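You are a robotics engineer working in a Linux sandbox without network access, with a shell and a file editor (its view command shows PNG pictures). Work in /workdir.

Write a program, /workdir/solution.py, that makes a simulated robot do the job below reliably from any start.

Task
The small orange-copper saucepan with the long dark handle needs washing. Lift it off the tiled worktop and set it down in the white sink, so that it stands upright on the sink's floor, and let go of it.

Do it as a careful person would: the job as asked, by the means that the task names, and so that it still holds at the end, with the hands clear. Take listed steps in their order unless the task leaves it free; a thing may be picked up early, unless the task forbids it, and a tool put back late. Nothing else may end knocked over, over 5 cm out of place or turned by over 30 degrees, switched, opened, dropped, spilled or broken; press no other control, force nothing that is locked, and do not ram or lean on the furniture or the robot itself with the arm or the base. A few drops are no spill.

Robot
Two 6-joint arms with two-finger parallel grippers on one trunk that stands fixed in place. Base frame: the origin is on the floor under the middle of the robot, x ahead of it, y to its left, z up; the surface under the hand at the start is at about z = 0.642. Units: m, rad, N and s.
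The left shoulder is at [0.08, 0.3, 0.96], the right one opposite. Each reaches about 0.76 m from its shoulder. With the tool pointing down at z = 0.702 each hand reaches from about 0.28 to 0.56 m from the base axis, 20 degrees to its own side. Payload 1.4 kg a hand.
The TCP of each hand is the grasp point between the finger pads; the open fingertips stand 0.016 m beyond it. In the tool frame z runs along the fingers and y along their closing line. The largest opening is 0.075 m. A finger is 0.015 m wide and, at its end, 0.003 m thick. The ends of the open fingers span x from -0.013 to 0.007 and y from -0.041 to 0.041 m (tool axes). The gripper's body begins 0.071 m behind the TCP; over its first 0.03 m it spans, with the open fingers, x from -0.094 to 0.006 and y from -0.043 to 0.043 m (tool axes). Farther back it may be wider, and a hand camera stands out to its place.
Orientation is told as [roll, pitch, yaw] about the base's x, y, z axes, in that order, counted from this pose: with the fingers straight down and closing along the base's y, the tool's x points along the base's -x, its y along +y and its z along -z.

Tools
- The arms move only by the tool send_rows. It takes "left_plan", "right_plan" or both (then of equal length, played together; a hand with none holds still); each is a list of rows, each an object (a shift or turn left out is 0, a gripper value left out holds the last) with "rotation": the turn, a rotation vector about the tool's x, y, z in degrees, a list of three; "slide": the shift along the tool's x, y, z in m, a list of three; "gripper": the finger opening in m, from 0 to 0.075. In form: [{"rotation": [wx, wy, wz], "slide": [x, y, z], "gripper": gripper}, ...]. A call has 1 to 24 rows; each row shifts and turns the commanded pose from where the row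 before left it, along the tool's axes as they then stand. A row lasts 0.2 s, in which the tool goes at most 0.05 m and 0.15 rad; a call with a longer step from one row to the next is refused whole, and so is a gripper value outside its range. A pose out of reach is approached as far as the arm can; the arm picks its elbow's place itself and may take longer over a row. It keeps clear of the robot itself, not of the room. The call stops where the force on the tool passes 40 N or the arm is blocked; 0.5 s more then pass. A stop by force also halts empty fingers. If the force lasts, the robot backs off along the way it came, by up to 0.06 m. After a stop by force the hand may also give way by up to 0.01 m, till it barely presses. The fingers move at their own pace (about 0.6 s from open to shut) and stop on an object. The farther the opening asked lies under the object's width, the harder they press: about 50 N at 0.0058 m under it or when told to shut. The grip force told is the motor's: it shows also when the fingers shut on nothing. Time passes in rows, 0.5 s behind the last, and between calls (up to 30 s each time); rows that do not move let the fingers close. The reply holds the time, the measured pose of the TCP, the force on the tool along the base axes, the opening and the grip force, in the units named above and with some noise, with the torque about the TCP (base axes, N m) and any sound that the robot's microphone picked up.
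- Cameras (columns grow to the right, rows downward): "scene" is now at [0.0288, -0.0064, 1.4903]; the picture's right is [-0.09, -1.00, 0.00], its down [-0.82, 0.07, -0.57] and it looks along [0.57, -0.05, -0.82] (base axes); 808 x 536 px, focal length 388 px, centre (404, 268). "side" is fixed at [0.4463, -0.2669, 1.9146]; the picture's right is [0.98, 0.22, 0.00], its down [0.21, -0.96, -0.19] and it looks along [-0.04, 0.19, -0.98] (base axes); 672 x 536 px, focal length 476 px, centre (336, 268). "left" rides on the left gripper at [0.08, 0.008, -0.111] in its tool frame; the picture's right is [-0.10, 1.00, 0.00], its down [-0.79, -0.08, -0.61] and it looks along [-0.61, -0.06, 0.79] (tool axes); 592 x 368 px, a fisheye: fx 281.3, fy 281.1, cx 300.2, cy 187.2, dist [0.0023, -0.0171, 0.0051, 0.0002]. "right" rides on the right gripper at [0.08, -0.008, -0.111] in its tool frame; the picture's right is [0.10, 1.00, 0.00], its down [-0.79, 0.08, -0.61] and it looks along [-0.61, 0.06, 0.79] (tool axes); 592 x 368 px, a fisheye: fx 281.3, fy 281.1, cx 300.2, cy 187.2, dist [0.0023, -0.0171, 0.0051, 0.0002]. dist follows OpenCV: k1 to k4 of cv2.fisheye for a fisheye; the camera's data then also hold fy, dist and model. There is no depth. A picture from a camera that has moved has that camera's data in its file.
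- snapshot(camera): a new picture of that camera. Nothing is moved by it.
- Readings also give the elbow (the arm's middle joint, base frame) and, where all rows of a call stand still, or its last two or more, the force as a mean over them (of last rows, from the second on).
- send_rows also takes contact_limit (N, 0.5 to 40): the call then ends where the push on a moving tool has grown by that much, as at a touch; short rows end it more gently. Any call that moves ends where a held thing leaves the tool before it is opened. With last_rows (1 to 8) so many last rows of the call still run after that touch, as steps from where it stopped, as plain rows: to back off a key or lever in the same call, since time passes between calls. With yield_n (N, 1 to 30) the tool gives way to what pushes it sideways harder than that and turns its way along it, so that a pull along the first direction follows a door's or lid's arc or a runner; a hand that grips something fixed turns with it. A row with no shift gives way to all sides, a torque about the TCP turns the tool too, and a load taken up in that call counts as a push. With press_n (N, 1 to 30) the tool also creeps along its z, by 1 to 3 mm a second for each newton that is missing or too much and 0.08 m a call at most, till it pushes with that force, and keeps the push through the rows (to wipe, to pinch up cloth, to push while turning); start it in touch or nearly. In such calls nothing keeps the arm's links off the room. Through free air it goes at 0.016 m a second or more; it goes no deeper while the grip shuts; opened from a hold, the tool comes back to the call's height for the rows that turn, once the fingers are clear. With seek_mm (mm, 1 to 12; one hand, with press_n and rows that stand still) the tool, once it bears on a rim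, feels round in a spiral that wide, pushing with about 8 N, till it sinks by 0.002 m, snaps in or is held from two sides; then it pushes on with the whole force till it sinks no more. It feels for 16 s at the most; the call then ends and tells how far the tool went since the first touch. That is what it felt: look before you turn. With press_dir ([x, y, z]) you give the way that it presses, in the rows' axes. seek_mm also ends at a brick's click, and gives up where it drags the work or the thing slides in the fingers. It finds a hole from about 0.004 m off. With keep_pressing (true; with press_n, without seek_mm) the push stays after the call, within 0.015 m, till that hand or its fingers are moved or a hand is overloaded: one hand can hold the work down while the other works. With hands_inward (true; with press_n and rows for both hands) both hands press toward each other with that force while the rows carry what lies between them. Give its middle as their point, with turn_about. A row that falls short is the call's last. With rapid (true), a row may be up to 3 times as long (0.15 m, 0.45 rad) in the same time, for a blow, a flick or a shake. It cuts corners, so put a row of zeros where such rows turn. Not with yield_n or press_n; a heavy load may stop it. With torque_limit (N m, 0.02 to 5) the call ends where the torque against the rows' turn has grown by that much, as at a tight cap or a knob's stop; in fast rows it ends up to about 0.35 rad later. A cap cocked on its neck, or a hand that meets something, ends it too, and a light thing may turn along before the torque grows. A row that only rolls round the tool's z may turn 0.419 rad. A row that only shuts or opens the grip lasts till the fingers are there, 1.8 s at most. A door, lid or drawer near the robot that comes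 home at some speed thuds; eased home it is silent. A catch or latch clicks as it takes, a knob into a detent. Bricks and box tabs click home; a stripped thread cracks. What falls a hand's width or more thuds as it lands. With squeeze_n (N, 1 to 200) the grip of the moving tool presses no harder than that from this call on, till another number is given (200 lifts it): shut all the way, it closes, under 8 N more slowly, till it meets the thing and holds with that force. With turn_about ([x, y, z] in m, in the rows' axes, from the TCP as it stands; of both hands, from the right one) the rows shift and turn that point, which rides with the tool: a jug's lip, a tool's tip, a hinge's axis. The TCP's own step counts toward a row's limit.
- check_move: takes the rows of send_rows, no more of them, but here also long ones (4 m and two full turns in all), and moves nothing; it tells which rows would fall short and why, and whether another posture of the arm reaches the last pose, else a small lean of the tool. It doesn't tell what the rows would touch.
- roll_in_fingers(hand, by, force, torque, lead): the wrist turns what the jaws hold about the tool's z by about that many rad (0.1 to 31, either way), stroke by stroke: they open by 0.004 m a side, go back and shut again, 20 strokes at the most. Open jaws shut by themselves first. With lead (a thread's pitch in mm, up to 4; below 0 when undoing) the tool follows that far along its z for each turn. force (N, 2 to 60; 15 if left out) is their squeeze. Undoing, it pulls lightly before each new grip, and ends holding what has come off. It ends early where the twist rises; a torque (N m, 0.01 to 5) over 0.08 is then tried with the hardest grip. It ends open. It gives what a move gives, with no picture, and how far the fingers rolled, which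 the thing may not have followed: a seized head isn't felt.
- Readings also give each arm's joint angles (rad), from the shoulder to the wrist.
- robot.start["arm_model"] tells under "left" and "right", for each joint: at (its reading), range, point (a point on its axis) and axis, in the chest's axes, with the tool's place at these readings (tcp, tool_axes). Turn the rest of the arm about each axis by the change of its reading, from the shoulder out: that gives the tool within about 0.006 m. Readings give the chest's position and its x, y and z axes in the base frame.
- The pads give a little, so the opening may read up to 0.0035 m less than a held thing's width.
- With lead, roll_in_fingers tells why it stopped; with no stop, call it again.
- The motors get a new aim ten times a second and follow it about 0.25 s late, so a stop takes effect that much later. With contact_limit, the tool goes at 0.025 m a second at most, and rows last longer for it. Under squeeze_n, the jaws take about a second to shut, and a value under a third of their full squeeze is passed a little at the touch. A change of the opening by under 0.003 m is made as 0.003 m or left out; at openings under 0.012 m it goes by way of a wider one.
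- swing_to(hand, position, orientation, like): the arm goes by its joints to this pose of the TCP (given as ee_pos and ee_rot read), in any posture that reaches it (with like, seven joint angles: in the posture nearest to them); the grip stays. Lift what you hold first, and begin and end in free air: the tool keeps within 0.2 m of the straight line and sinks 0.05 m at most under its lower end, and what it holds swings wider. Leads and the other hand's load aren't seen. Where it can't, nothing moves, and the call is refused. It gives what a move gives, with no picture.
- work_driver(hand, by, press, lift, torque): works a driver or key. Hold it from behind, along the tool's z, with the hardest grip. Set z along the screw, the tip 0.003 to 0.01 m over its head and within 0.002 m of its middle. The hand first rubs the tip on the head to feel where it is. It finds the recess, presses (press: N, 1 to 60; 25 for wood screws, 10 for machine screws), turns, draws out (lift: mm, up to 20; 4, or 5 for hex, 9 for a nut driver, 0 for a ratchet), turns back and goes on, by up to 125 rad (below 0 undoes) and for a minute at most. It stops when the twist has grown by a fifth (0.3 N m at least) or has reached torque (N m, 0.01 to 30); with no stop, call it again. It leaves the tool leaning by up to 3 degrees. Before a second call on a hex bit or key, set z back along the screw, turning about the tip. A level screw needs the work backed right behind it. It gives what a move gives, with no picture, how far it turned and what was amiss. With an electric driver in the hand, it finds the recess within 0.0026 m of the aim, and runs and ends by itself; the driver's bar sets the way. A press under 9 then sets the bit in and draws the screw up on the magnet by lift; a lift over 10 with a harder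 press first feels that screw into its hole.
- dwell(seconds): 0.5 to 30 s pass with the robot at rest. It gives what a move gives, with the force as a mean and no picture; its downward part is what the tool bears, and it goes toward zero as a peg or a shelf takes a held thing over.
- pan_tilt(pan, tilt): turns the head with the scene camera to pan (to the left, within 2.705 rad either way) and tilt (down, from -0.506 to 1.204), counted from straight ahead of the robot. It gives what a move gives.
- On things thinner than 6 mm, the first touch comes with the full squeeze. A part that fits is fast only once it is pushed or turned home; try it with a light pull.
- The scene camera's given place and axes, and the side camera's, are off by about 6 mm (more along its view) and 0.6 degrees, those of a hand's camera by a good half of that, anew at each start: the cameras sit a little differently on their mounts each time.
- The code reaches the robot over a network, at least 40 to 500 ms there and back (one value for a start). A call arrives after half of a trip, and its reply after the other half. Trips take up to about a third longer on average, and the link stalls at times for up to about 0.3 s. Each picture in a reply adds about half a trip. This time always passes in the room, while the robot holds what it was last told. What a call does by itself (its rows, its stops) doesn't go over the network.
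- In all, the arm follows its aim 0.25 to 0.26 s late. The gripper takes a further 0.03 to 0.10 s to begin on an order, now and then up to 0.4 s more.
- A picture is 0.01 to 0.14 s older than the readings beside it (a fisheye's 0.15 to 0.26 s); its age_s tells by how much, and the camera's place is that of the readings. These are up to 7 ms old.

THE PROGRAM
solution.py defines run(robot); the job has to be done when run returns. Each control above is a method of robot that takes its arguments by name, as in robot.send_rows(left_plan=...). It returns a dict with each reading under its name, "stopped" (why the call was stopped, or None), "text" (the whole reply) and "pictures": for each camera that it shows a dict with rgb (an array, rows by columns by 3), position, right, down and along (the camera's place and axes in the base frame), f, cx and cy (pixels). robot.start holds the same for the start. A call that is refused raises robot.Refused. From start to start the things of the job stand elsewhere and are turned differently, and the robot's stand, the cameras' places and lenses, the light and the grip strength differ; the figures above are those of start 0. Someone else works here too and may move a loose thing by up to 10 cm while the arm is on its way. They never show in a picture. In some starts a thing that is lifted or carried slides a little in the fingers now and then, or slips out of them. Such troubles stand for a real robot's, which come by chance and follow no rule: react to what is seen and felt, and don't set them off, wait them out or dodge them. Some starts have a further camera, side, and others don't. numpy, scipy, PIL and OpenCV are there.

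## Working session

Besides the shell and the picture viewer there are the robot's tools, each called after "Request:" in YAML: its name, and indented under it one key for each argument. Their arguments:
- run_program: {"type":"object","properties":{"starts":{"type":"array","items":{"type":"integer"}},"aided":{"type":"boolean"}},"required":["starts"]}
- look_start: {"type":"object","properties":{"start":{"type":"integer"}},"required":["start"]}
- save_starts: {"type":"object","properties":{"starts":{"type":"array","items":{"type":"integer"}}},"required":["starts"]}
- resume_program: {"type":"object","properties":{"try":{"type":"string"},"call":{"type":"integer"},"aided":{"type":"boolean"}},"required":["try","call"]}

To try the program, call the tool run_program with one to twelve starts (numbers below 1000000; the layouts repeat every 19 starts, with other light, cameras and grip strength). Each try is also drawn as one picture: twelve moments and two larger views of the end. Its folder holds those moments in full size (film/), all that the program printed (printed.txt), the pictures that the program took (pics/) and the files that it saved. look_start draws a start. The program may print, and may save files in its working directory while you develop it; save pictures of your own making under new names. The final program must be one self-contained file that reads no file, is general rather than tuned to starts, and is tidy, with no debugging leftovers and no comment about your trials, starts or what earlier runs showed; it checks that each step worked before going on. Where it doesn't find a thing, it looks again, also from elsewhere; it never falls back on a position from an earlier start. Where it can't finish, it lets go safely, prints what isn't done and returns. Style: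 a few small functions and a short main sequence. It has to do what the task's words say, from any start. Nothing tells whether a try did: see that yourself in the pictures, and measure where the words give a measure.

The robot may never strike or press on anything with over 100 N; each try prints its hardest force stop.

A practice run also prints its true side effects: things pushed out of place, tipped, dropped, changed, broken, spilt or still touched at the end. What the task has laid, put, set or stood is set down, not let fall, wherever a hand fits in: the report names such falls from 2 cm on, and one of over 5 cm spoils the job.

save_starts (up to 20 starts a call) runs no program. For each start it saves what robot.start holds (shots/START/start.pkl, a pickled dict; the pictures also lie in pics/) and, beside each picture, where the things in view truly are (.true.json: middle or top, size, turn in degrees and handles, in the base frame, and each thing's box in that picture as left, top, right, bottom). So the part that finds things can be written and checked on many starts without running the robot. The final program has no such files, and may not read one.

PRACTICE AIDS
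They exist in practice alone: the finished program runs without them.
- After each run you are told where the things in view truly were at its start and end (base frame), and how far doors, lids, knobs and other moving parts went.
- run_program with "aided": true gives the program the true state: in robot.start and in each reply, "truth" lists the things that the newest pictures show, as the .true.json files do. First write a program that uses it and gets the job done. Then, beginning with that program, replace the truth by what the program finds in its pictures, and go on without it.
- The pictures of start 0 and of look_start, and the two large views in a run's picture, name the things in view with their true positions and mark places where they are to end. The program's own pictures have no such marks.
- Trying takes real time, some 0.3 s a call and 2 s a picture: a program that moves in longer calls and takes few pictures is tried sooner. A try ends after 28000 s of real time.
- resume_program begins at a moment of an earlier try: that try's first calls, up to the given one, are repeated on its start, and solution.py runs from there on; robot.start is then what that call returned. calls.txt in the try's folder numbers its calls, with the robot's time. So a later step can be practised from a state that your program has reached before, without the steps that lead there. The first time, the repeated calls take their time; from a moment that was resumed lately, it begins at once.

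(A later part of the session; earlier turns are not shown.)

```bash
cd /workdir/dev; cat p_see.py p_arm.py
```

```text
# ---------------------------------------------------------------- seeing

class View:
    """A picture as two maps, brightness and redness, that can be read at points in the room."""

    def __init__(self, picture):
        self.camera, self.eye = picture, np.asarray(picture["position"])
        red, green, blue = np.log(cv2.GaussianBlur(picture["rgb"], (0, 0), 0.8) + 8.0).transpose(2, 0, 1)
        self.maps = vector((red + green) / 2, red - 0.7 * green - 0.3 * blue)

    def at(self, points):
        """The maps' values at these points; NaN outside the picture."""
        camera, (rows, columns) = self.camera, self.maps.shape[:2]
        x, y, z = ((points - self.eye) @ camera[axis] for axis in ("right", "down", "along"))
        if camera.get("model") == "fisheye":
            off = np.hypot(x, y) + 1e-9
            angle = np.minimum(np.arctan2(off, z), 1.5)
            scale = camera["f"] * angle * np.polyval([*camera["dist"][::-1], 1], angle ** 2) / off
        else:
            scale = camera["f"] / np.maximum(z, 1e-3)
        column, row = np.rint([camera["cx"] + scale * x, camera["cy"] + scale * y]).astype(int)
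        inside = (row >= 0) & (row < rows) & (column >= 0) & (column < columns)
        return np.where(inside[..., None], self.maps[row * inside, column * inside], np.nan)


def climb(score, start, steps):
    """The best-scoring place near the start, and its score."""
    moves = np.vstack([0 * start, grid(*[(-1, 0, 1)] * len(start))]) * steps
    for scale in (1, 0.5, 0.25):
        for _ in range(6):
            scores = score(start + scale * moves)
            start = start + scale * moves[scores.argmax()]
            if scores.argmax() == 0:
                break
    return start, scores.max()


def sink_score(view, sinks, gap):
    """How much paler the rim is than what lies beside it: to its left, right and back."""
    along = np.linspace(-0.85, 0.85, 30)
    outline = np.vstack([vector(along, 1), vector(along, -1), vector(1, along)])
    rim, beside = (view.at(to_base(sinks, vector(*(outline * (SINK_OUTER + out)).T, WORKTOP_Z)))
                   for out in (-gap, gap))
    paler = np.nan_to_num(np.tanh((rim - beside) @ [1, -10]))
    sides = paler.reshape(len(sinks), 3, -1).mean(-1)
    return (sides.mean(-1) + sides.min(-1)) / 2


def fit_sink(view):
    """The sink's place, or None."""
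    sinks = grid(np.arange(0.35, 0.8, 0.015), np.arange(-0.65, 0.15, 0.015), np.linspace(-0.3, 0.3, 13))
    start = sinks[sink_score(view, sinks, 0.016).argmax()]
    sink, score = climb(lambda near: sink_score(view, near, 0.007), start, [0.008, 0.008, 0.02])
    return sink if score > PLAIN else None


def pan_parts(eye, rays):
    """What each ray meets, in the pan's frame: 0 nothing, 1 outer wall, 2 inner wall, 3 floor."""
    flat = (rays[..., :2] ** 2).sum(-1) + 1e-12
    nearest = -(eye[..., :2] * rays[..., :2]).sum(-1) / flat
    squared = nearest ** 2 - ((eye[..., :2] ** 2).sum(-1) - WALL_RADIUS ** 2) / flat
    half = np.sqrt(np.maximum(squared, 0))
    enters, leaves = eye[..., 2] + rays[..., 2] * np.maximum([nearest - half, nearest + half], 0)
    return np.select([(squared < 0) | (enters < 0.005), enters < PAN_HEIGHT,
                      leaves > PAN_HEIGHT, leaves > 0.005], [0, 1, 0, 2], 3)


def pan_score(view, bodies, size):
    """How well the picture matches pans given by the middle of the bottom and two small tilts.

    A square of size x size rays is cast at each pan. Wherever two of them meet different
    parts of it, the picture should change between them the way those parts' looks do.
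    """
    turns = Rotation.from_rotvec(vector(*bodies[:, 3:].T, 0)).as_matrix()
    sight = (bodies[:, :3] + turns[..., 2] * PAN_HEIGHT / 2 - view.eye)[:, None, None]
    across = unit(np.cross(sight, view.camera["down"]))
    spread = np.linspace(-0.115, 0.115, size)[:, None]
    rays = sight + spread[:, None] * across + spread * unit(np.cross(sight, across))
    eye = ((view.eye - bodies[:, :3])[:, None] @ turns)[:, None]
    seen, due = view.at(view.eye + rays), LOOKS[pan_parts(eye, rays @ turns[:, None])]
    total = count = 0
    for lag, axis in product((1, size // 10), (1, 2)):
        change, expected = (a[:, lag:] - a[:, :-lag] for a in (seen.swapaxes(1, axis), due.swapaxes(1, axis)))
        agreement = np.tanh(3 * (change * unit(expected)).sum(-1))
        total += np.nansum(agreement, (1, 2)) / lag
        count += (expected.any(-1) * np.where(np.isnan(agreement), 0.3, 1)).sum((1, 2)) / lag
    return total / np.maximum(count, 1)


def fit_body(view, places):
    """The middle of the pan's bottom, if it is seen upright at or near one of these places."""
    bodies = np.pad(places, [(0, 0), (0, 2)])
    start = bodies[pan_score(view, bodies, 20).argmax()]
    body, score = climb(lambda near: pan_score(view, near, 30), start, [0.005] * 3 + [0.05] * 2)
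    if score < PLAIN or np.hypot(*body[3:]) > UPRIGHT:
        return None
    return body[:3] + Rotation.from_rotvec([*body[3:], 0]).apply([0, 0, 0.05]) - [0, 0, 0.05]


def fit_handle(view, body):
    """The direction in which a dark rod leaves the pan's body, or None."""
    pans = vector(*body[:2], np.radians(np.arange(-180, 180, 1.5)))
    rod, left, right = (view.at(to_base(pans, handle_points(18)[1:] + [0, side, body[2]]))
                        for side in (0, 0.017, -0.017))
    darker = np.minimum((left - rod).sum(-1), (right - rod).sum(-1))
    scores = np.nan_to_num(np.tanh(darker / 0.4)).mean(-1)
    return pans[scores.argmax(), 2] if scores.max() > PLAIN else None


# ---------------------------------------------------------------- moving

class Trouble(Exception):
    """A step did not work as planned."""


class Arm:
    """One arm. Its command is the pose aimed at plus an allowance for its sag under a load."""

    def __init__(self, robot, hand):
        self.robot, self.hand, self.reply = robot, hand, robot.start
        self.reset()

    def read(self, name):
        return self.reply[f"{self.hand}_{name}"]

    def view(self):
        return View(self.robot.snapshot(camera=self.hand)["pictures"][self.hand])

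    def measured(self):
        """The hand's pose and its axes, as read."""
        turn = Rotation.from_euler("xyz", self.read("ee_rot"))
        yaw, pitch, _ = turn.as_euler("ZYX")
        return np.r_[self.read("ee_pos"), yaw, -pitch], turn.as_matrix() @ np.diag([-1, 1, -1])

    def reset(self):
        self.aim, axes = self.measured()
        self.command, self.allowance = (self.aim[:3], axes), np.zeros(6)

    def error(self):
        return self.measured()[0][:3] - self.aim[:3]

    def sag(self):
        """The shift and turn, in tool axes, from where the hand is to its command."""
        pose, axes = self.measured()
        turn = Rotation.from_matrix(axes.T @ self.command[1]).as_rotvec()
        return np.r_[(self.command[0] - pose[:3]) @ axes, turn]

    def holds_wall(self):
        return 0.002 < self.read("finger_gap") < 0.014

    def send(self, rows):
        """Play the rows; tells whether all of them were reached."""
        self.reply = self.robot.send_rows(**{f"{self.hand}_plan": rows})
        reached = not self.reply["stopped"] and "out of reach" not in self.reply["text"]
        if not reached:
            self.reset()
        if self.reply["stopped"]:
            raise Trouble(self.reply["stopped"])
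        return reached

    def commands(self, pose, allowance, steps):
        way = np.vstack([self.aim, arc(self.hand, self.aim, pose, steps)])
        extra, axes = np.linspace(self.allowance, allowance, steps + 1), tool_axes(way)
        return (way[:, :3] + np.einsum("nij,nj->ni", axes, extra[:, :3]),
                axes @ Rotation.from_rotvec(extra[:, 3:]).as_matrix())

    def rows_to(self, pose, allowance, pace):
        points, axes = self.commands(pose, allowance, 20)
        turns = Rotation.from_matrix(axes[:-1].transpose(0, 2, 1) @ axes[1:]).magnitude()
        length = 20 * max(np.linalg.norm(np.diff(points, axis=0), axis=1).max(), 0.27 * turns.max())
        points, axes = self.commands(pose, allowance, int(length / pace) + 1)
        rows = []
        for point, frame in zip(points[1:], axes[1:]):
            last_point, last_frame = self.command
            turn = Rotation.from_matrix(last_frame.T @ frame).as_rotvec(degrees=True)
            rows.append({"slide": ((point - last_point) @ last_frame).tolist(), "rotation": turn.tolist()})
            self.command = point, frame
        self.aim, self.allowance = pose, allowance
        return rows

    def move(self, *poses, pace=0.03, loaded=False):
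        """Swing through the poses, by about pace (m) a row."""
        allowance = self.sag() if loaded else np.zeros(6)
        rows = sum((self.rows_to(within_reach(self.hand, pose), allowance, pace) for pose in poses), [])
        reached = all(self.send(rows[first:first + 24]) for first in range(0, len(rows), 24))
        if not reached and np.linalg.norm(self.aim[:3] - poses[-1][:3]) > 0.04:
            raise Trouble(f"the {self.hand} arm fell short")

    def rise(self, height):
        self.move(self.aim + [0, 0, height, 0, 0], pace=0.012)

    def fingers(self, opening):
        self.send([{"gripper": opening}, {}, {}])

    def swing(self, bearing):
        """Draw the hand in, high over the worktop, and turn it to this bearing."""
        now = to_polar(self.hand, self.aim)[0]
        self.move(from_polar(self.hand, [now, *FOLDED]), from_polar(self.hand, [bearing, *FOLDED]))

    def park(self):
        """Rise clear of the pan, then go aside, out of the head camera's view."""
        if self.aim[2] < CLEAR_Z:
            self.move(np.r_[self.aim[:2], CLEAR_Z, self.aim[3], max(self.aim[4], 0.35)], pace=0.02)
        self.swing(np.sign(ARM_BASE[self.hand][1]) * 1.15)
        self.fingers(OPEN)
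        self.reset()
```

```bash
cd /workdir/dev; cat p_job.py p_dbg.py brief.py common.py
```

```text
# ---------------------------------------------------------------- the job

def views(robot, arms):
    """Views of the worktop and the sink from one place after another."""
    for pan, tilt in HEAD_POSES:
        robot.pan_tilt(pan=pan, tilt=tilt)
        yield View(robot.snapshot(camera="scene")["pictures"]["scene"])
    for arm, bearing in product(arms.values(), (-0.25, 0.3)):
        arm.swing(bearing)
        arm.move(from_polar(arm.hand, [bearing, *LOOKOUT]))
        view = arm.view()
        arm.park()
        yield view


def find_sink(robot, arms):
    for view in views(robot, arms):
        if (sink := fit_sink(view)) is not None:
            return sink
    raise Trouble("the sink was not found")


def find_pan(robot, arms, sink):
    """The pan's place, and the height of the worktop or sink floor that it stands on."""
    places = to_base(sink, np.vstack([
        grid(np.arange(-0.24, 0.3, 0.012), np.arange(0.33, 1.0, 0.012), [WORKTOP_Z]),
        grid(np.arange(-0.12, 0.13, 0.012), np.arange(-0.26, 0.27, 0.012), [SINK_FLOOR_Z])]))
    for view in views(robot, arms):
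        body = fit_body(view, places)
        for floor in (WORKTOP_Z, SINK_FLOOR_Z):
            if body is not None and abs(body[2] - floor) < 0.05:
                body = view.eye + (body - view.eye) * (floor - view.eye[2]) / (body[2] - view.eye[2])
                if (direction := fit_handle(view, body)) is not None:
                    return np.r_[body[:2], direction], floor
    raise Trouble("it was not seen standing upright anywhere")


def take_hold(arm, grip, pan):
    """Pinch the pan's wall, steered by the hand's camera. Gives the pan's place as the arm sees it."""
    body = np.r_[pan[:2], WORKTOP_Z]
    arm.swing(to_polar(arm.hand, grip_pose(grip, pan, WORKTOP_Z))[0])
    for part, leeway in ((1, 0.05), (1, 0.015), (0.1, 0.025)):
        arm.move(hover_pose(grip_pose(grip, pan, body[2]), part), pace=0.015 if part < 1 else 0.03)
        expected, body = body, fit_body(arm.view(), body + grid(*[np.linspace(-leeway, leeway, 9)] * 3))
        if body is None or np.linalg.norm((body - expected)[:2]) > leeway:
            raise Trouble("the pan is not where it was")
        pan = np.r_[body[:2], pan[2]]
    arm.move(grip_pose(grip, pan, body[2]) - np.r_[np.clip(arm.error(), -0.01, 0.01), 0, 0], pace=0.012)
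    arm.fingers(0)
    if not arm.holds_wall():
        raise Trouble("the fingers missed the pan's wall")
    return pan


def lift(arm, raised):
    """Raise the hand, allowing more and more for its sag, until the pan hangs free."""
    arm.move((arm.aim + raised) / 2, pace=0.015)
    for _ in range(4):
        arm.move(raised, pace=0.015, loaded=True)
        if arm.error()[2] > -0.008:
            break
    if not arm.holds_wall():
        raise Trouble("the pan slipped out")


def lower_until_borne(arm):
    """Lower the held pan until something takes its weight off the arm."""
    arm.move(arm.aim, pace=0.012)
    while arm.holds_wall() and arm.error()[2] < 0.004 and arm.aim[2] > SINK_FLOOR_Z - 0.02:
        arm.rise(-0.008)
    if arm.error()[2] > 0.012:
        arm.rise(arm.error()[2] - 0.006)


def set_down(arm, raised, low):
    """Carry the pan over its place and down, until it rests there."""
    arm.move(raised, low + [0, 0, LIFT, 0, 0], pace=CARRY_PACE, loaded=True)
    arm.move(low + [0, 0, 0.008, 0, 0], pace=0.012, loaded=True)
    arm.move(low, pace=0.012)
    lower_until_borne(arm)
    if arm.holds_wall() and arm.aim[2] > low[2] + 0.05:
        raise Trouble("the pan is caught on something")


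def let_go(arm):
    """Open the fingers once the pan rests, and take the hand away."""
    if arm.holds_wall():
        lower_until_borne(arm)
    if arm.read("finger_gap") > 0.002:
        arm.fingers(OPEN)
    if arm.aim[2] < CLEAR_Z:
        arm.move(hover_pose(arm.aim), pace=0.015)
    arm.park()


def transfer(arm, plan, pan, sink):
    """Take the pan from the worktop to the plan's goal; if the way is barred, put it back."""
    pan = take_hold(arm, plan.grip, pan)
    low, offset = arm.measured()[0], arm.measured()[0][2] - grip_pose(plan.grip, pan, WORKTOP_Z)[2]
    raised = raised_pose(plan.grip, pan, WORKTOP_Z, sink) + [0, 0, offset, 0, 0]
    over = raised_pose(plan.grip, plan.goal, plan.floor, sink) + [0, 0, offset, 0, 0]
    lift(arm, raised)
    try:
        set_down(arm, over, grip_pose(plan.grip, plan.goal, plan.floor) + [0, 0, offset, 0, 0])
    except Trouble:
        if arm.holds_wall():
            arm.move(np.r_[arm.aim[:2], raised[2], arm.aim[3:]], loaded=True)
            set_down(arm, raised, low)
        raise


def put_pan_in_sink(robot, arms):
    for arm in arms.values():
        arm.park()
    sink = find_sink(robot, arms)
    planner = Planner(sink)
    for attempts_left in reversed(range(ATTEMPTS + 1)):
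        pan, floor = find_pan(robot, arms, sink)
        if floor == SINK_FLOOR_Z:
            return
        plan = planner.choose(pan)
        if plan is None or not attempts_left:
            raise Trouble("no safe way to carry it was found")
        arm = arms[plan.grip.hand]
        try:
            transfer(arm, plan, pan, sink)
        except Trouble as trouble:
            print(f"Starting afresh: {trouble}.")
        let_go(arm)


def run(robot):
    arms = {hand: Arm(robot, hand) for hand in ARM_BASE}
    try:
        put_pan_in_sink(robot, arms)
        print("The saucepan stands upright in the sink.")
    except (Trouble, robot.Refused) as trouble:
        print(f"Not done: the saucepan does not stand in the sink ({trouble}).")


import pickle
LOG=open('log.txt','w'); DATA=[]; CTX={}
def say(*a): print(*a,file=LOG,flush=True)
_print=print
def print(*a,**k):
    _print(*a,**k)
    if 'file' not in k: say('PRINT',*a)
def things(r): 
    t=r.get('truth') or []; t=t['things'] if isinstance(t,dict) else t
    return {x['name']:x for x in t}
def pan_of(r):
    p=things(r).get('small copper saucepan')
    if p is None: return None,'-'
    a=np.radians(p['yaw']); b=np.array(p['centre'][:2])-.0855*np.array([np.cos(a),np.sin(a)])
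    return np.r_[b,a],'PAN %s %d tilt %d foot %.3f dh %.3f'%(b.round(3),p['yaw'],p['tilt'],p['foot_top_z'][0],p['handles'][0][2]-p['centre'][2]-.037)
def log(arm,r,aim,cmd):
    keep=arm.aim,arm.command; arm.aim,arm.command=aim,cmd
    m,ax=arm.measured(); s=arm.sag()
    say('  t%.1f %s'%(r['time_s'],arm.hand[0]),np.array2string(arm.aim,precision=3,suppress_small=True),'e',(arm.error()*1000).round(0).astype(int),np.degrees(Rotation.from_matrix(tool_axes(arm.aim).T@ax).as_rotvec()).round(0).astype(int),'sag',((ax@s[:3])*1000).round().astype(int),np.degrees(s[3:]).round().astype(int),'Fz',arm.read('contact_force')[2],'gap',arm.read('finger_gap'),arm.read('gripper_force'),pan_of(r)[1],(r['stopped'] or '')[:70],[l[:150] for l in r['text'].split('\n') if 'reach' in l or 'sound' in l or 'heard' in l] or '')
    arm.aim,arm.command=keep
_send=Arm.send
def send(self,rows):
    aim,cmd=self.aim,self.command
    try: return _send(self,rows)
    finally: log(self,self.reply,aim,cmd)
Arm.send=send
_climb=climb
def climb(*a): CTX['climb']=_climb(*a); return CTX['climb']
_fit_body=fit_body
def fit_body(view,places):
    b=_fit_body(view,places); p,f=CTX['climb']; say('    fit',CTX['cam'],b is not None and b.round(3),np.degrees(p[3:]).round(),'%.2f'%f,'around',places.mean(0).round(3) if len(places)<1500 else '',CTX['truth']); return b
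_choose=Planner.choose
def choose(self,pan):
    plan=_choose(self,pan); g=plan and plan.grip; CTX['grip']=g and (g._asdict(),pan)
    say('PLAN',pan.round(3),plan and (round(plan.margin,3),g.hand,g.side,np.degrees([g.lean,g.turn]).round(),to_local(self.sink,plan.goal)[:2].round(2),round(np.degrees(plan.goal[2])),plan.floor),'sink',self.sink.round(3)); return plan
Planner.choose=choose
class Proxy:
    def __init__(s,r): s.r=r
    def __getattr__(s,n): return getattr(s.r,n)
    def snapshot(s,camera):
        r=s.r.snapshot(camera=camera); CTX['cam']=camera; CTX['truth']=pan_of(r)[1]
        DATA.append(dict(tag='look' if camera=='scene' else 'hand',cam=camera,pic=r['pictures'][camera],things=things(r),extra=CTX.get('grip')))
        pickle.dump(DATA,open('data.pkl','wb')); return r
_run=run
def run(robot): _run(Proxy(robot))
import sys,re
prevgap=1
for f in sys.argv[1:]:
    print('=====',f)
    for l in open(f+'/log.txt'):
        l=l.rstrip()
        m=re.match(r'\s+t([\d.]+) (\w) \[(.*?)\] e \[(.*?)\] \[(.*?)\] sag \[(.*?)\] \[(.*?)\] Fz (\S+) gap (\S+) (\S+) (.*)',l)
        if m:
            if float(m[9])<.07 or 'stop' in l or 'reach' in l or prevgap<.07:
                z=m[3].split()[2]
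                print(' ',m[1],m[2],'z',z[:5],'e',' '.join(m[4].split()),'| sag',' '.join(m[6].split()),'|',' '.join(m[7].split()),'| gap',m[9],' '.join(m[11].replace('PAN','').split())[:120])
            prevgap=float(m[9])
        elif not re.match(r'\s+(low|up|hover|released)',l): print(l[:150])
        if 'prevgap' not in dir(): prevgap=1
import pickle, json, glob, numpy as np, cv2
def load(i): return pickle.load(open(f'/workdir/shots/{i}/start.pkl','rb'))
def truth(i):
    T={}
    for f in glob.glob(f'/workdir/shots/{i}/pics/*.true.json'):
        for t in json.load(open(f))['things']: T[t['name']]=t
    return T
def pan_true(p):
    a=np.radians(p['yaw']); d=np.array([np.cos(a),np.sin(a)])
    return np.array(p['centre'][:2])-0.0855*d, a
def proj(c,P):
    P=np.asarray(P,float)-np.asarray(c['position'])
    x,y,z=P@np.asarray(c['right']),P@np.asarray(c['down']),P@np.asarray(c['along'])
    if c.get('model')=='fisheye':
        r=np.hypot(x,y)+1e-12; t=np.arctan2(r,z); k=c['dist']
        td=t*(1+k[0]*t**2+k[1]*t**4+k[2]*t**6+k[3]*t**8)
        return np.stack([c['cx']+c['f']*td*x/r,c['cy']+c['fy']*td*y/r],-1)
    return np.stack([c['cx']+c['f']*x/z,c['cy']+c['f']*y/z],-1)
def records(pattern='/workdir/runs/*/data.pkl'):
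    out=[]
    for f in sorted(glob.glob(pattern)):
        for k,d in enumerate(pickle.load(open(f,'rb'))):
            d['id']='%s:%d'%(f.split('/')[-2].replace('_start','s'),k); d['start']=int(f.split('/')[-2].split('start')[1]); out.append(d)
    return out
def true_sink(start): return np.r_[truth(start%19)['kitchen sink inside']['top'][:2],0] if 'kitchen sink inside' in truth(start%19) else None
def sheet(ims,cols,w,out,labels=None):
    R=[]
    for k,im in enumerate(ims):
        im=cv2.resize(np.ascontiguousarray(im[...,::-1]),(w,int(im.shape[0]*w/im.shape[1])),interpolation=cv2.INTER_AREA if w<im.shape[1] else cv2.INTER_CUBIC)
        if labels: cv2.putText(im,labels[k],(3,12),0,.42,(0,255,0),1)
        R.append(im)
    h=max(i.shape[0] for i in R); R=[np.pad(i,((0,h-i.shape[0]),(0,0),(0,0))) for i in R]
    while len(R)%cols: R.append(np.zeros_like(R[0]))
    cv2.imwrite(out,np.vstack([np.hstack(R[k:k+cols]) for k in range(0,len(R),cols)]))
```

Request:
run_program:
  starts: [41,38,39,42]
  aided: true

```text
start 41: the program ran to its end; ended at 113 s after 60 calls; force stops 0; side effects: none; picture: runs/009_start41/film.png
truly, at the start (base frame, m): small copper saucepan middle [0.338, 0.217, 0.915], turned -92.0 degrees; kitchen sink inside top [0.518, -0.3, 0.642], turned -90.0 degrees; toaster browning dial middle [0.542, 0.42, 0.898], turned to 100.0 degrees (shut 0.0, open 250.0); toaster cancel button middle [0.545, 0.48, 0.898], slid to -0.0 (shut 0.0, open 0.002); odds and ends drawer middle [0.473, 0.389, 0.68], slid to 0.0 (shut 0.0, open 0.328); toaster lever middle [0.651, 0.45, 0.986], slid to -0.0 (shut 0.0, open 0.076); toaster middle [0.682, 0.45, 0.955], turned -90.0 degrees; toaster cord middle [0.866, 0.326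, 0.879]; second tap spout middle [0.717, -0.3, 1.142], turned to 0.0 degrees (shut 0.0, open 60.0); second hot tap middle [0.795, -0.21, 0.976], turned to 0.0 degrees (shut 0.0, open 85.0); second cold tap middle [0.795, -0.39, 0.976], turned to 0.0 degrees (shut 0.0, open 85.0)
truly, at the end (base frame, m): small copper saucepan middle [0.573, -0.262, 0.697], turned -87.0 degrees; kitchen sink inside top [0.518, -0.3, 0.642], turned -90.0 degrees; toaster browning dial middle [0.542, 0.42, 0.898], turned to 100.0 degrees (shut 0.0, open 250.0)
truly, parts that move: toaster browning dial turns from 0 (shut) to 250 (open) degrees: 100 at the start, 100 to 100 on the way, 100 at the end; toaster cancel button slides from 0 (shut) to 2 (open) mm: -0 at the start, -0 to -0 on the way, -0 at the end; odds and ends drawer slides from 0 (shut) to 328 (open) mm: 0 at the start, 0 to 0 on the way, 0 at the end; toaster lever slides from 0 (shut) to 76 (open) mm: -0 at the start, -0 to -0 on the way, -0 at the end; second tap spout turns from 0 (shut) to 60 (open) degrees: 0 at the start, 0 to 0 on the way, 0 at the end; second hot tap turns from 0 (shut) to 85 (open) degrees: 0 at the start, 0 to 0 on the way, 0 at the end; second cold tap turns from 0 (shut) to 85 (open) degrees: 0 at the start, 0 to 0 on the way, 0 at the end; kettle switch turns from 0 (shut) to 14 (open) degrees: 0 at the start, 0 to 0 on the way, 0 at the end
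The saucepan stands upright in the sink.

start 38: the program ran to its end; ended at 147 s after 69 calls; force stops 0; side effects: none; picture: runs/009_start38/film.png
truly, at the start (base frame, m): small copper saucepan middle [0.424, 0.213, 0.915], turned -130.0 degrees; kitchen sink inside top [0.518, -0.25, 0.642], turned -90.0 degrees; toaster browning dial middle [0.542, 0.47, 0.898], turned to 100.0 degrees (shut 0.0, open 250.0); odds and ends drawer middle [0.473, 0.439, 0.68], slid to 0.0 (shut 0.0, open 0.328); toaster cancel button middle [0.545, 0.53, 0.898], slid to -0.0 (shut 0.0, open 0.002); second cold tap middle [0.795, -0.34, 0.976], turned to 0.0 degrees (shut 0.0, open 85.0); toaster lever middle [0.651, 0.5, 0.986], slid to -0.0 (shut 0.0, open 0.076); second tap spout middle [0.717, -0.25, 1.142], turned to 0.0 degrees (shut 0.0, open 60.0); toaster middle [0.682, 0.5, 0.955], turned -90.0 degrees; second hot tap middle [0.795, -0.16, 0.976], turned to 0.0 degrees (shut 0.0, open 85.0)
truly, at the end (base frame, m): small copper saucepan middle [0.636, -0.152, 0.697], turned -71.0 degrees; kitchen sink inside top [0.518, -0.25, 0.642], turned -90.0 degrees; toaster cancel button middle [0.545, 0.53, 0.898], slid to -0.0 (shut 0.0, open 0.002); toaster browning dial middle [0.542, 0.47, 0.898], turned to 100.0 degrees (shut 0.0, open 250.0)
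truly, parts that move: toaster browning dial turns from 0 (shut) to 250 (open) degrees: 100 at the start, 100 to 100 on the way, 100 at the end; odds and ends drawer slides from 0 (shut) to 328 (open) mm: 0 at the start, 0 to 0 on the way, 0 at the end; toaster cancel button slides from 0 (shut) to 2 (open) mm: -0 at the start, -0 to -0 on the way, -0 at the end; second cold tap turns from 0 (shut) to 85 (open) degrees: 0 at the start, 0 to 0 on the way, 0 at the end; toaster lever slides from 0 (shut) to 76 (open) mm: -0 at the start, -0 to -0 on the way, -0 at the end; second tap spout turns from 0 (shut) to 60 (open) degrees: 0 at the start, 0 to 0 on the way, 0 at the end; second hot tap turns from 0 (shut) to 85 (open) degrees: 0 at the start, 0 to 0 on the way, 0 at the end; sink cupboard left door turns from 0 (shut) to 100 (open) degrees: 0 at the start, 0 to 0 on the way, 0 at the end
Starting afresh: the pan is not where it was.
The saucepan stands upright in the sink.

start 39: the program ran to its end; ended at 139 s after 64 calls; force stops 0; side effects: none; picture: runs/009_start39/film.png
truly, at the start (base frame, m): small copper saucepan middle [0.452, 0.223, 0.915], turned 175.0 degrees; kitchen sink inside top [0.568, -0.3, 0.642], turned -90.0 degrees; toaster browning dial middle [0.592, 0.42, 0.898], turned to 100.0 degrees (shut 0.0, open 250.0); odds and ends drawer middle [0.523, 0.389, 0.68], slid to 0.0 (shut 0.0, open 0.328); toaster lever middle [0.701, 0.45, 0.986], slid to -0.0 (shut 0.0, open 0.076); toaster middle [0.732, 0.45, 0.955], turned -90.0 degrees; kettle switch middle [0.623, 0.763, 0.898], turned to 0.0 degrees (shut 0.0, open 14.0)
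truly, at the end (base frame, m): small copper saucepan middle [0.644, -0.211, 0.697], turned -75.0 degrees; kitchen sink inside top [0.568, -0.3, 0.642], turned -90.0 degrees
truly, parts that move: toaster browning dial turns from 0 (shut) to 250 (open) degrees: 100 at the start, 100 to 100 on the way, 100 at the end; odds and ends drawer slides from 0 (shut) to 328 (open) mm: 0 at the start, 0 to 0 on the way, 0 at the end; toaster lever slides from 0 (shut) to 76 (open) mm: -0 at the start, -0 to -0 on the way, -0 at the end; kettle switch turns from 0 (shut) to 14 (open) degrees: 0 at the start, 0 to 0 on the way, 0 at the end; second tap spout turns from 0 (shut) to 60 (open) degrees: 0 at the start, 0 to 0 on the way, 0 at the end; second hot tap turns from 0 (shut) to 85 (open) degrees: 0 at the start, 0 to 0 on the way, 0 at the end; sink cupboard left door turns from 0 (shut) to 100 (open) degrees: 0 at the start, 0 to 0 on the way, 0 at the end; second cold tap turns from 0 (shut) to 85 (open) degrees: 0 at the start, 0 to 0 on the way, 0 at the end
The saucepan stands upright in the sink.

start 42: the program ran to its end; ended at 148 s after 69 calls; force stops 0; side effects: none; picture: runs/009_start42/film.png
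truly, at the start (base frame, m): small copper saucepan middle [0.503, 0.062, 0.915], turned -77.0 degrees; kitchen sink inside top [0.568, -0.4, 0.642], turned -90.0 degrees; toaster browning dial middle [0.592, 0.32, 0.898], turned to 100.0 degrees (shut 0.0, open 250.0); odds and ends drawer middle [0.523, 0.289, 0.68], slid to 0.0 (shut 0.0, open 0.328); toaster lever middle [0.701, 0.35, 0.986], slid to -0.0 (shut 0.0, open 0.076); toaster middle [0.732, 0.35, 0.955], turned -90.0 degrees; kettle switch middle [0.623, 0.663, 0.898], turned to 0.0 degrees (shut 0.0, open 14.0)
truly, at the end (base frame, m): small copper saucepan middle [0.613, -0.355, 0.697], turned -83.0 degrees; kitchen sink inside top [0.568, -0.4, 0.642], turned -90.0 degrees
truly, parts that move: toaster browning dial turns from 0 (shut) to 250 (open) degrees: 100 at the start, 100 to 100 on the way, 100 at the end; odds and ends drawer slides from 0 (shut) to 328 (open) mm: 0 at the start, 0 to 0 on the way, 0 at the end; toaster lever slides from 0 (shut) to 76 (open) mm: -0 at the start, -0 to -0 on the way, -0 at the end; kettle switch turns from 0 (shut) to 14 (open) degrees: 0 at the start, 0 to 0 on the way, 0 at the end; second tap spout turns from 0 (shut) to 60 (open) degrees: 0 at the start, 0 to 0 on the way, 0 at the end; toaster cancel button slides from 0 (shut) to 2 (open) mm: -0 at the start, -0 to -0 on the way, -0 at the end; second hot tap turns from 0 (shut) to 85 (open) degrees: 0 at the start, 0 to 0 on the way, 0 at the end; second cold tap turns from 0 (shut) to 85 (open) degrees: 0 at the start, 0 to 0 on the way, 0 at the end
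Starting afresh: the pan is not where it was.
The saucepan stands upright in the sink.
```

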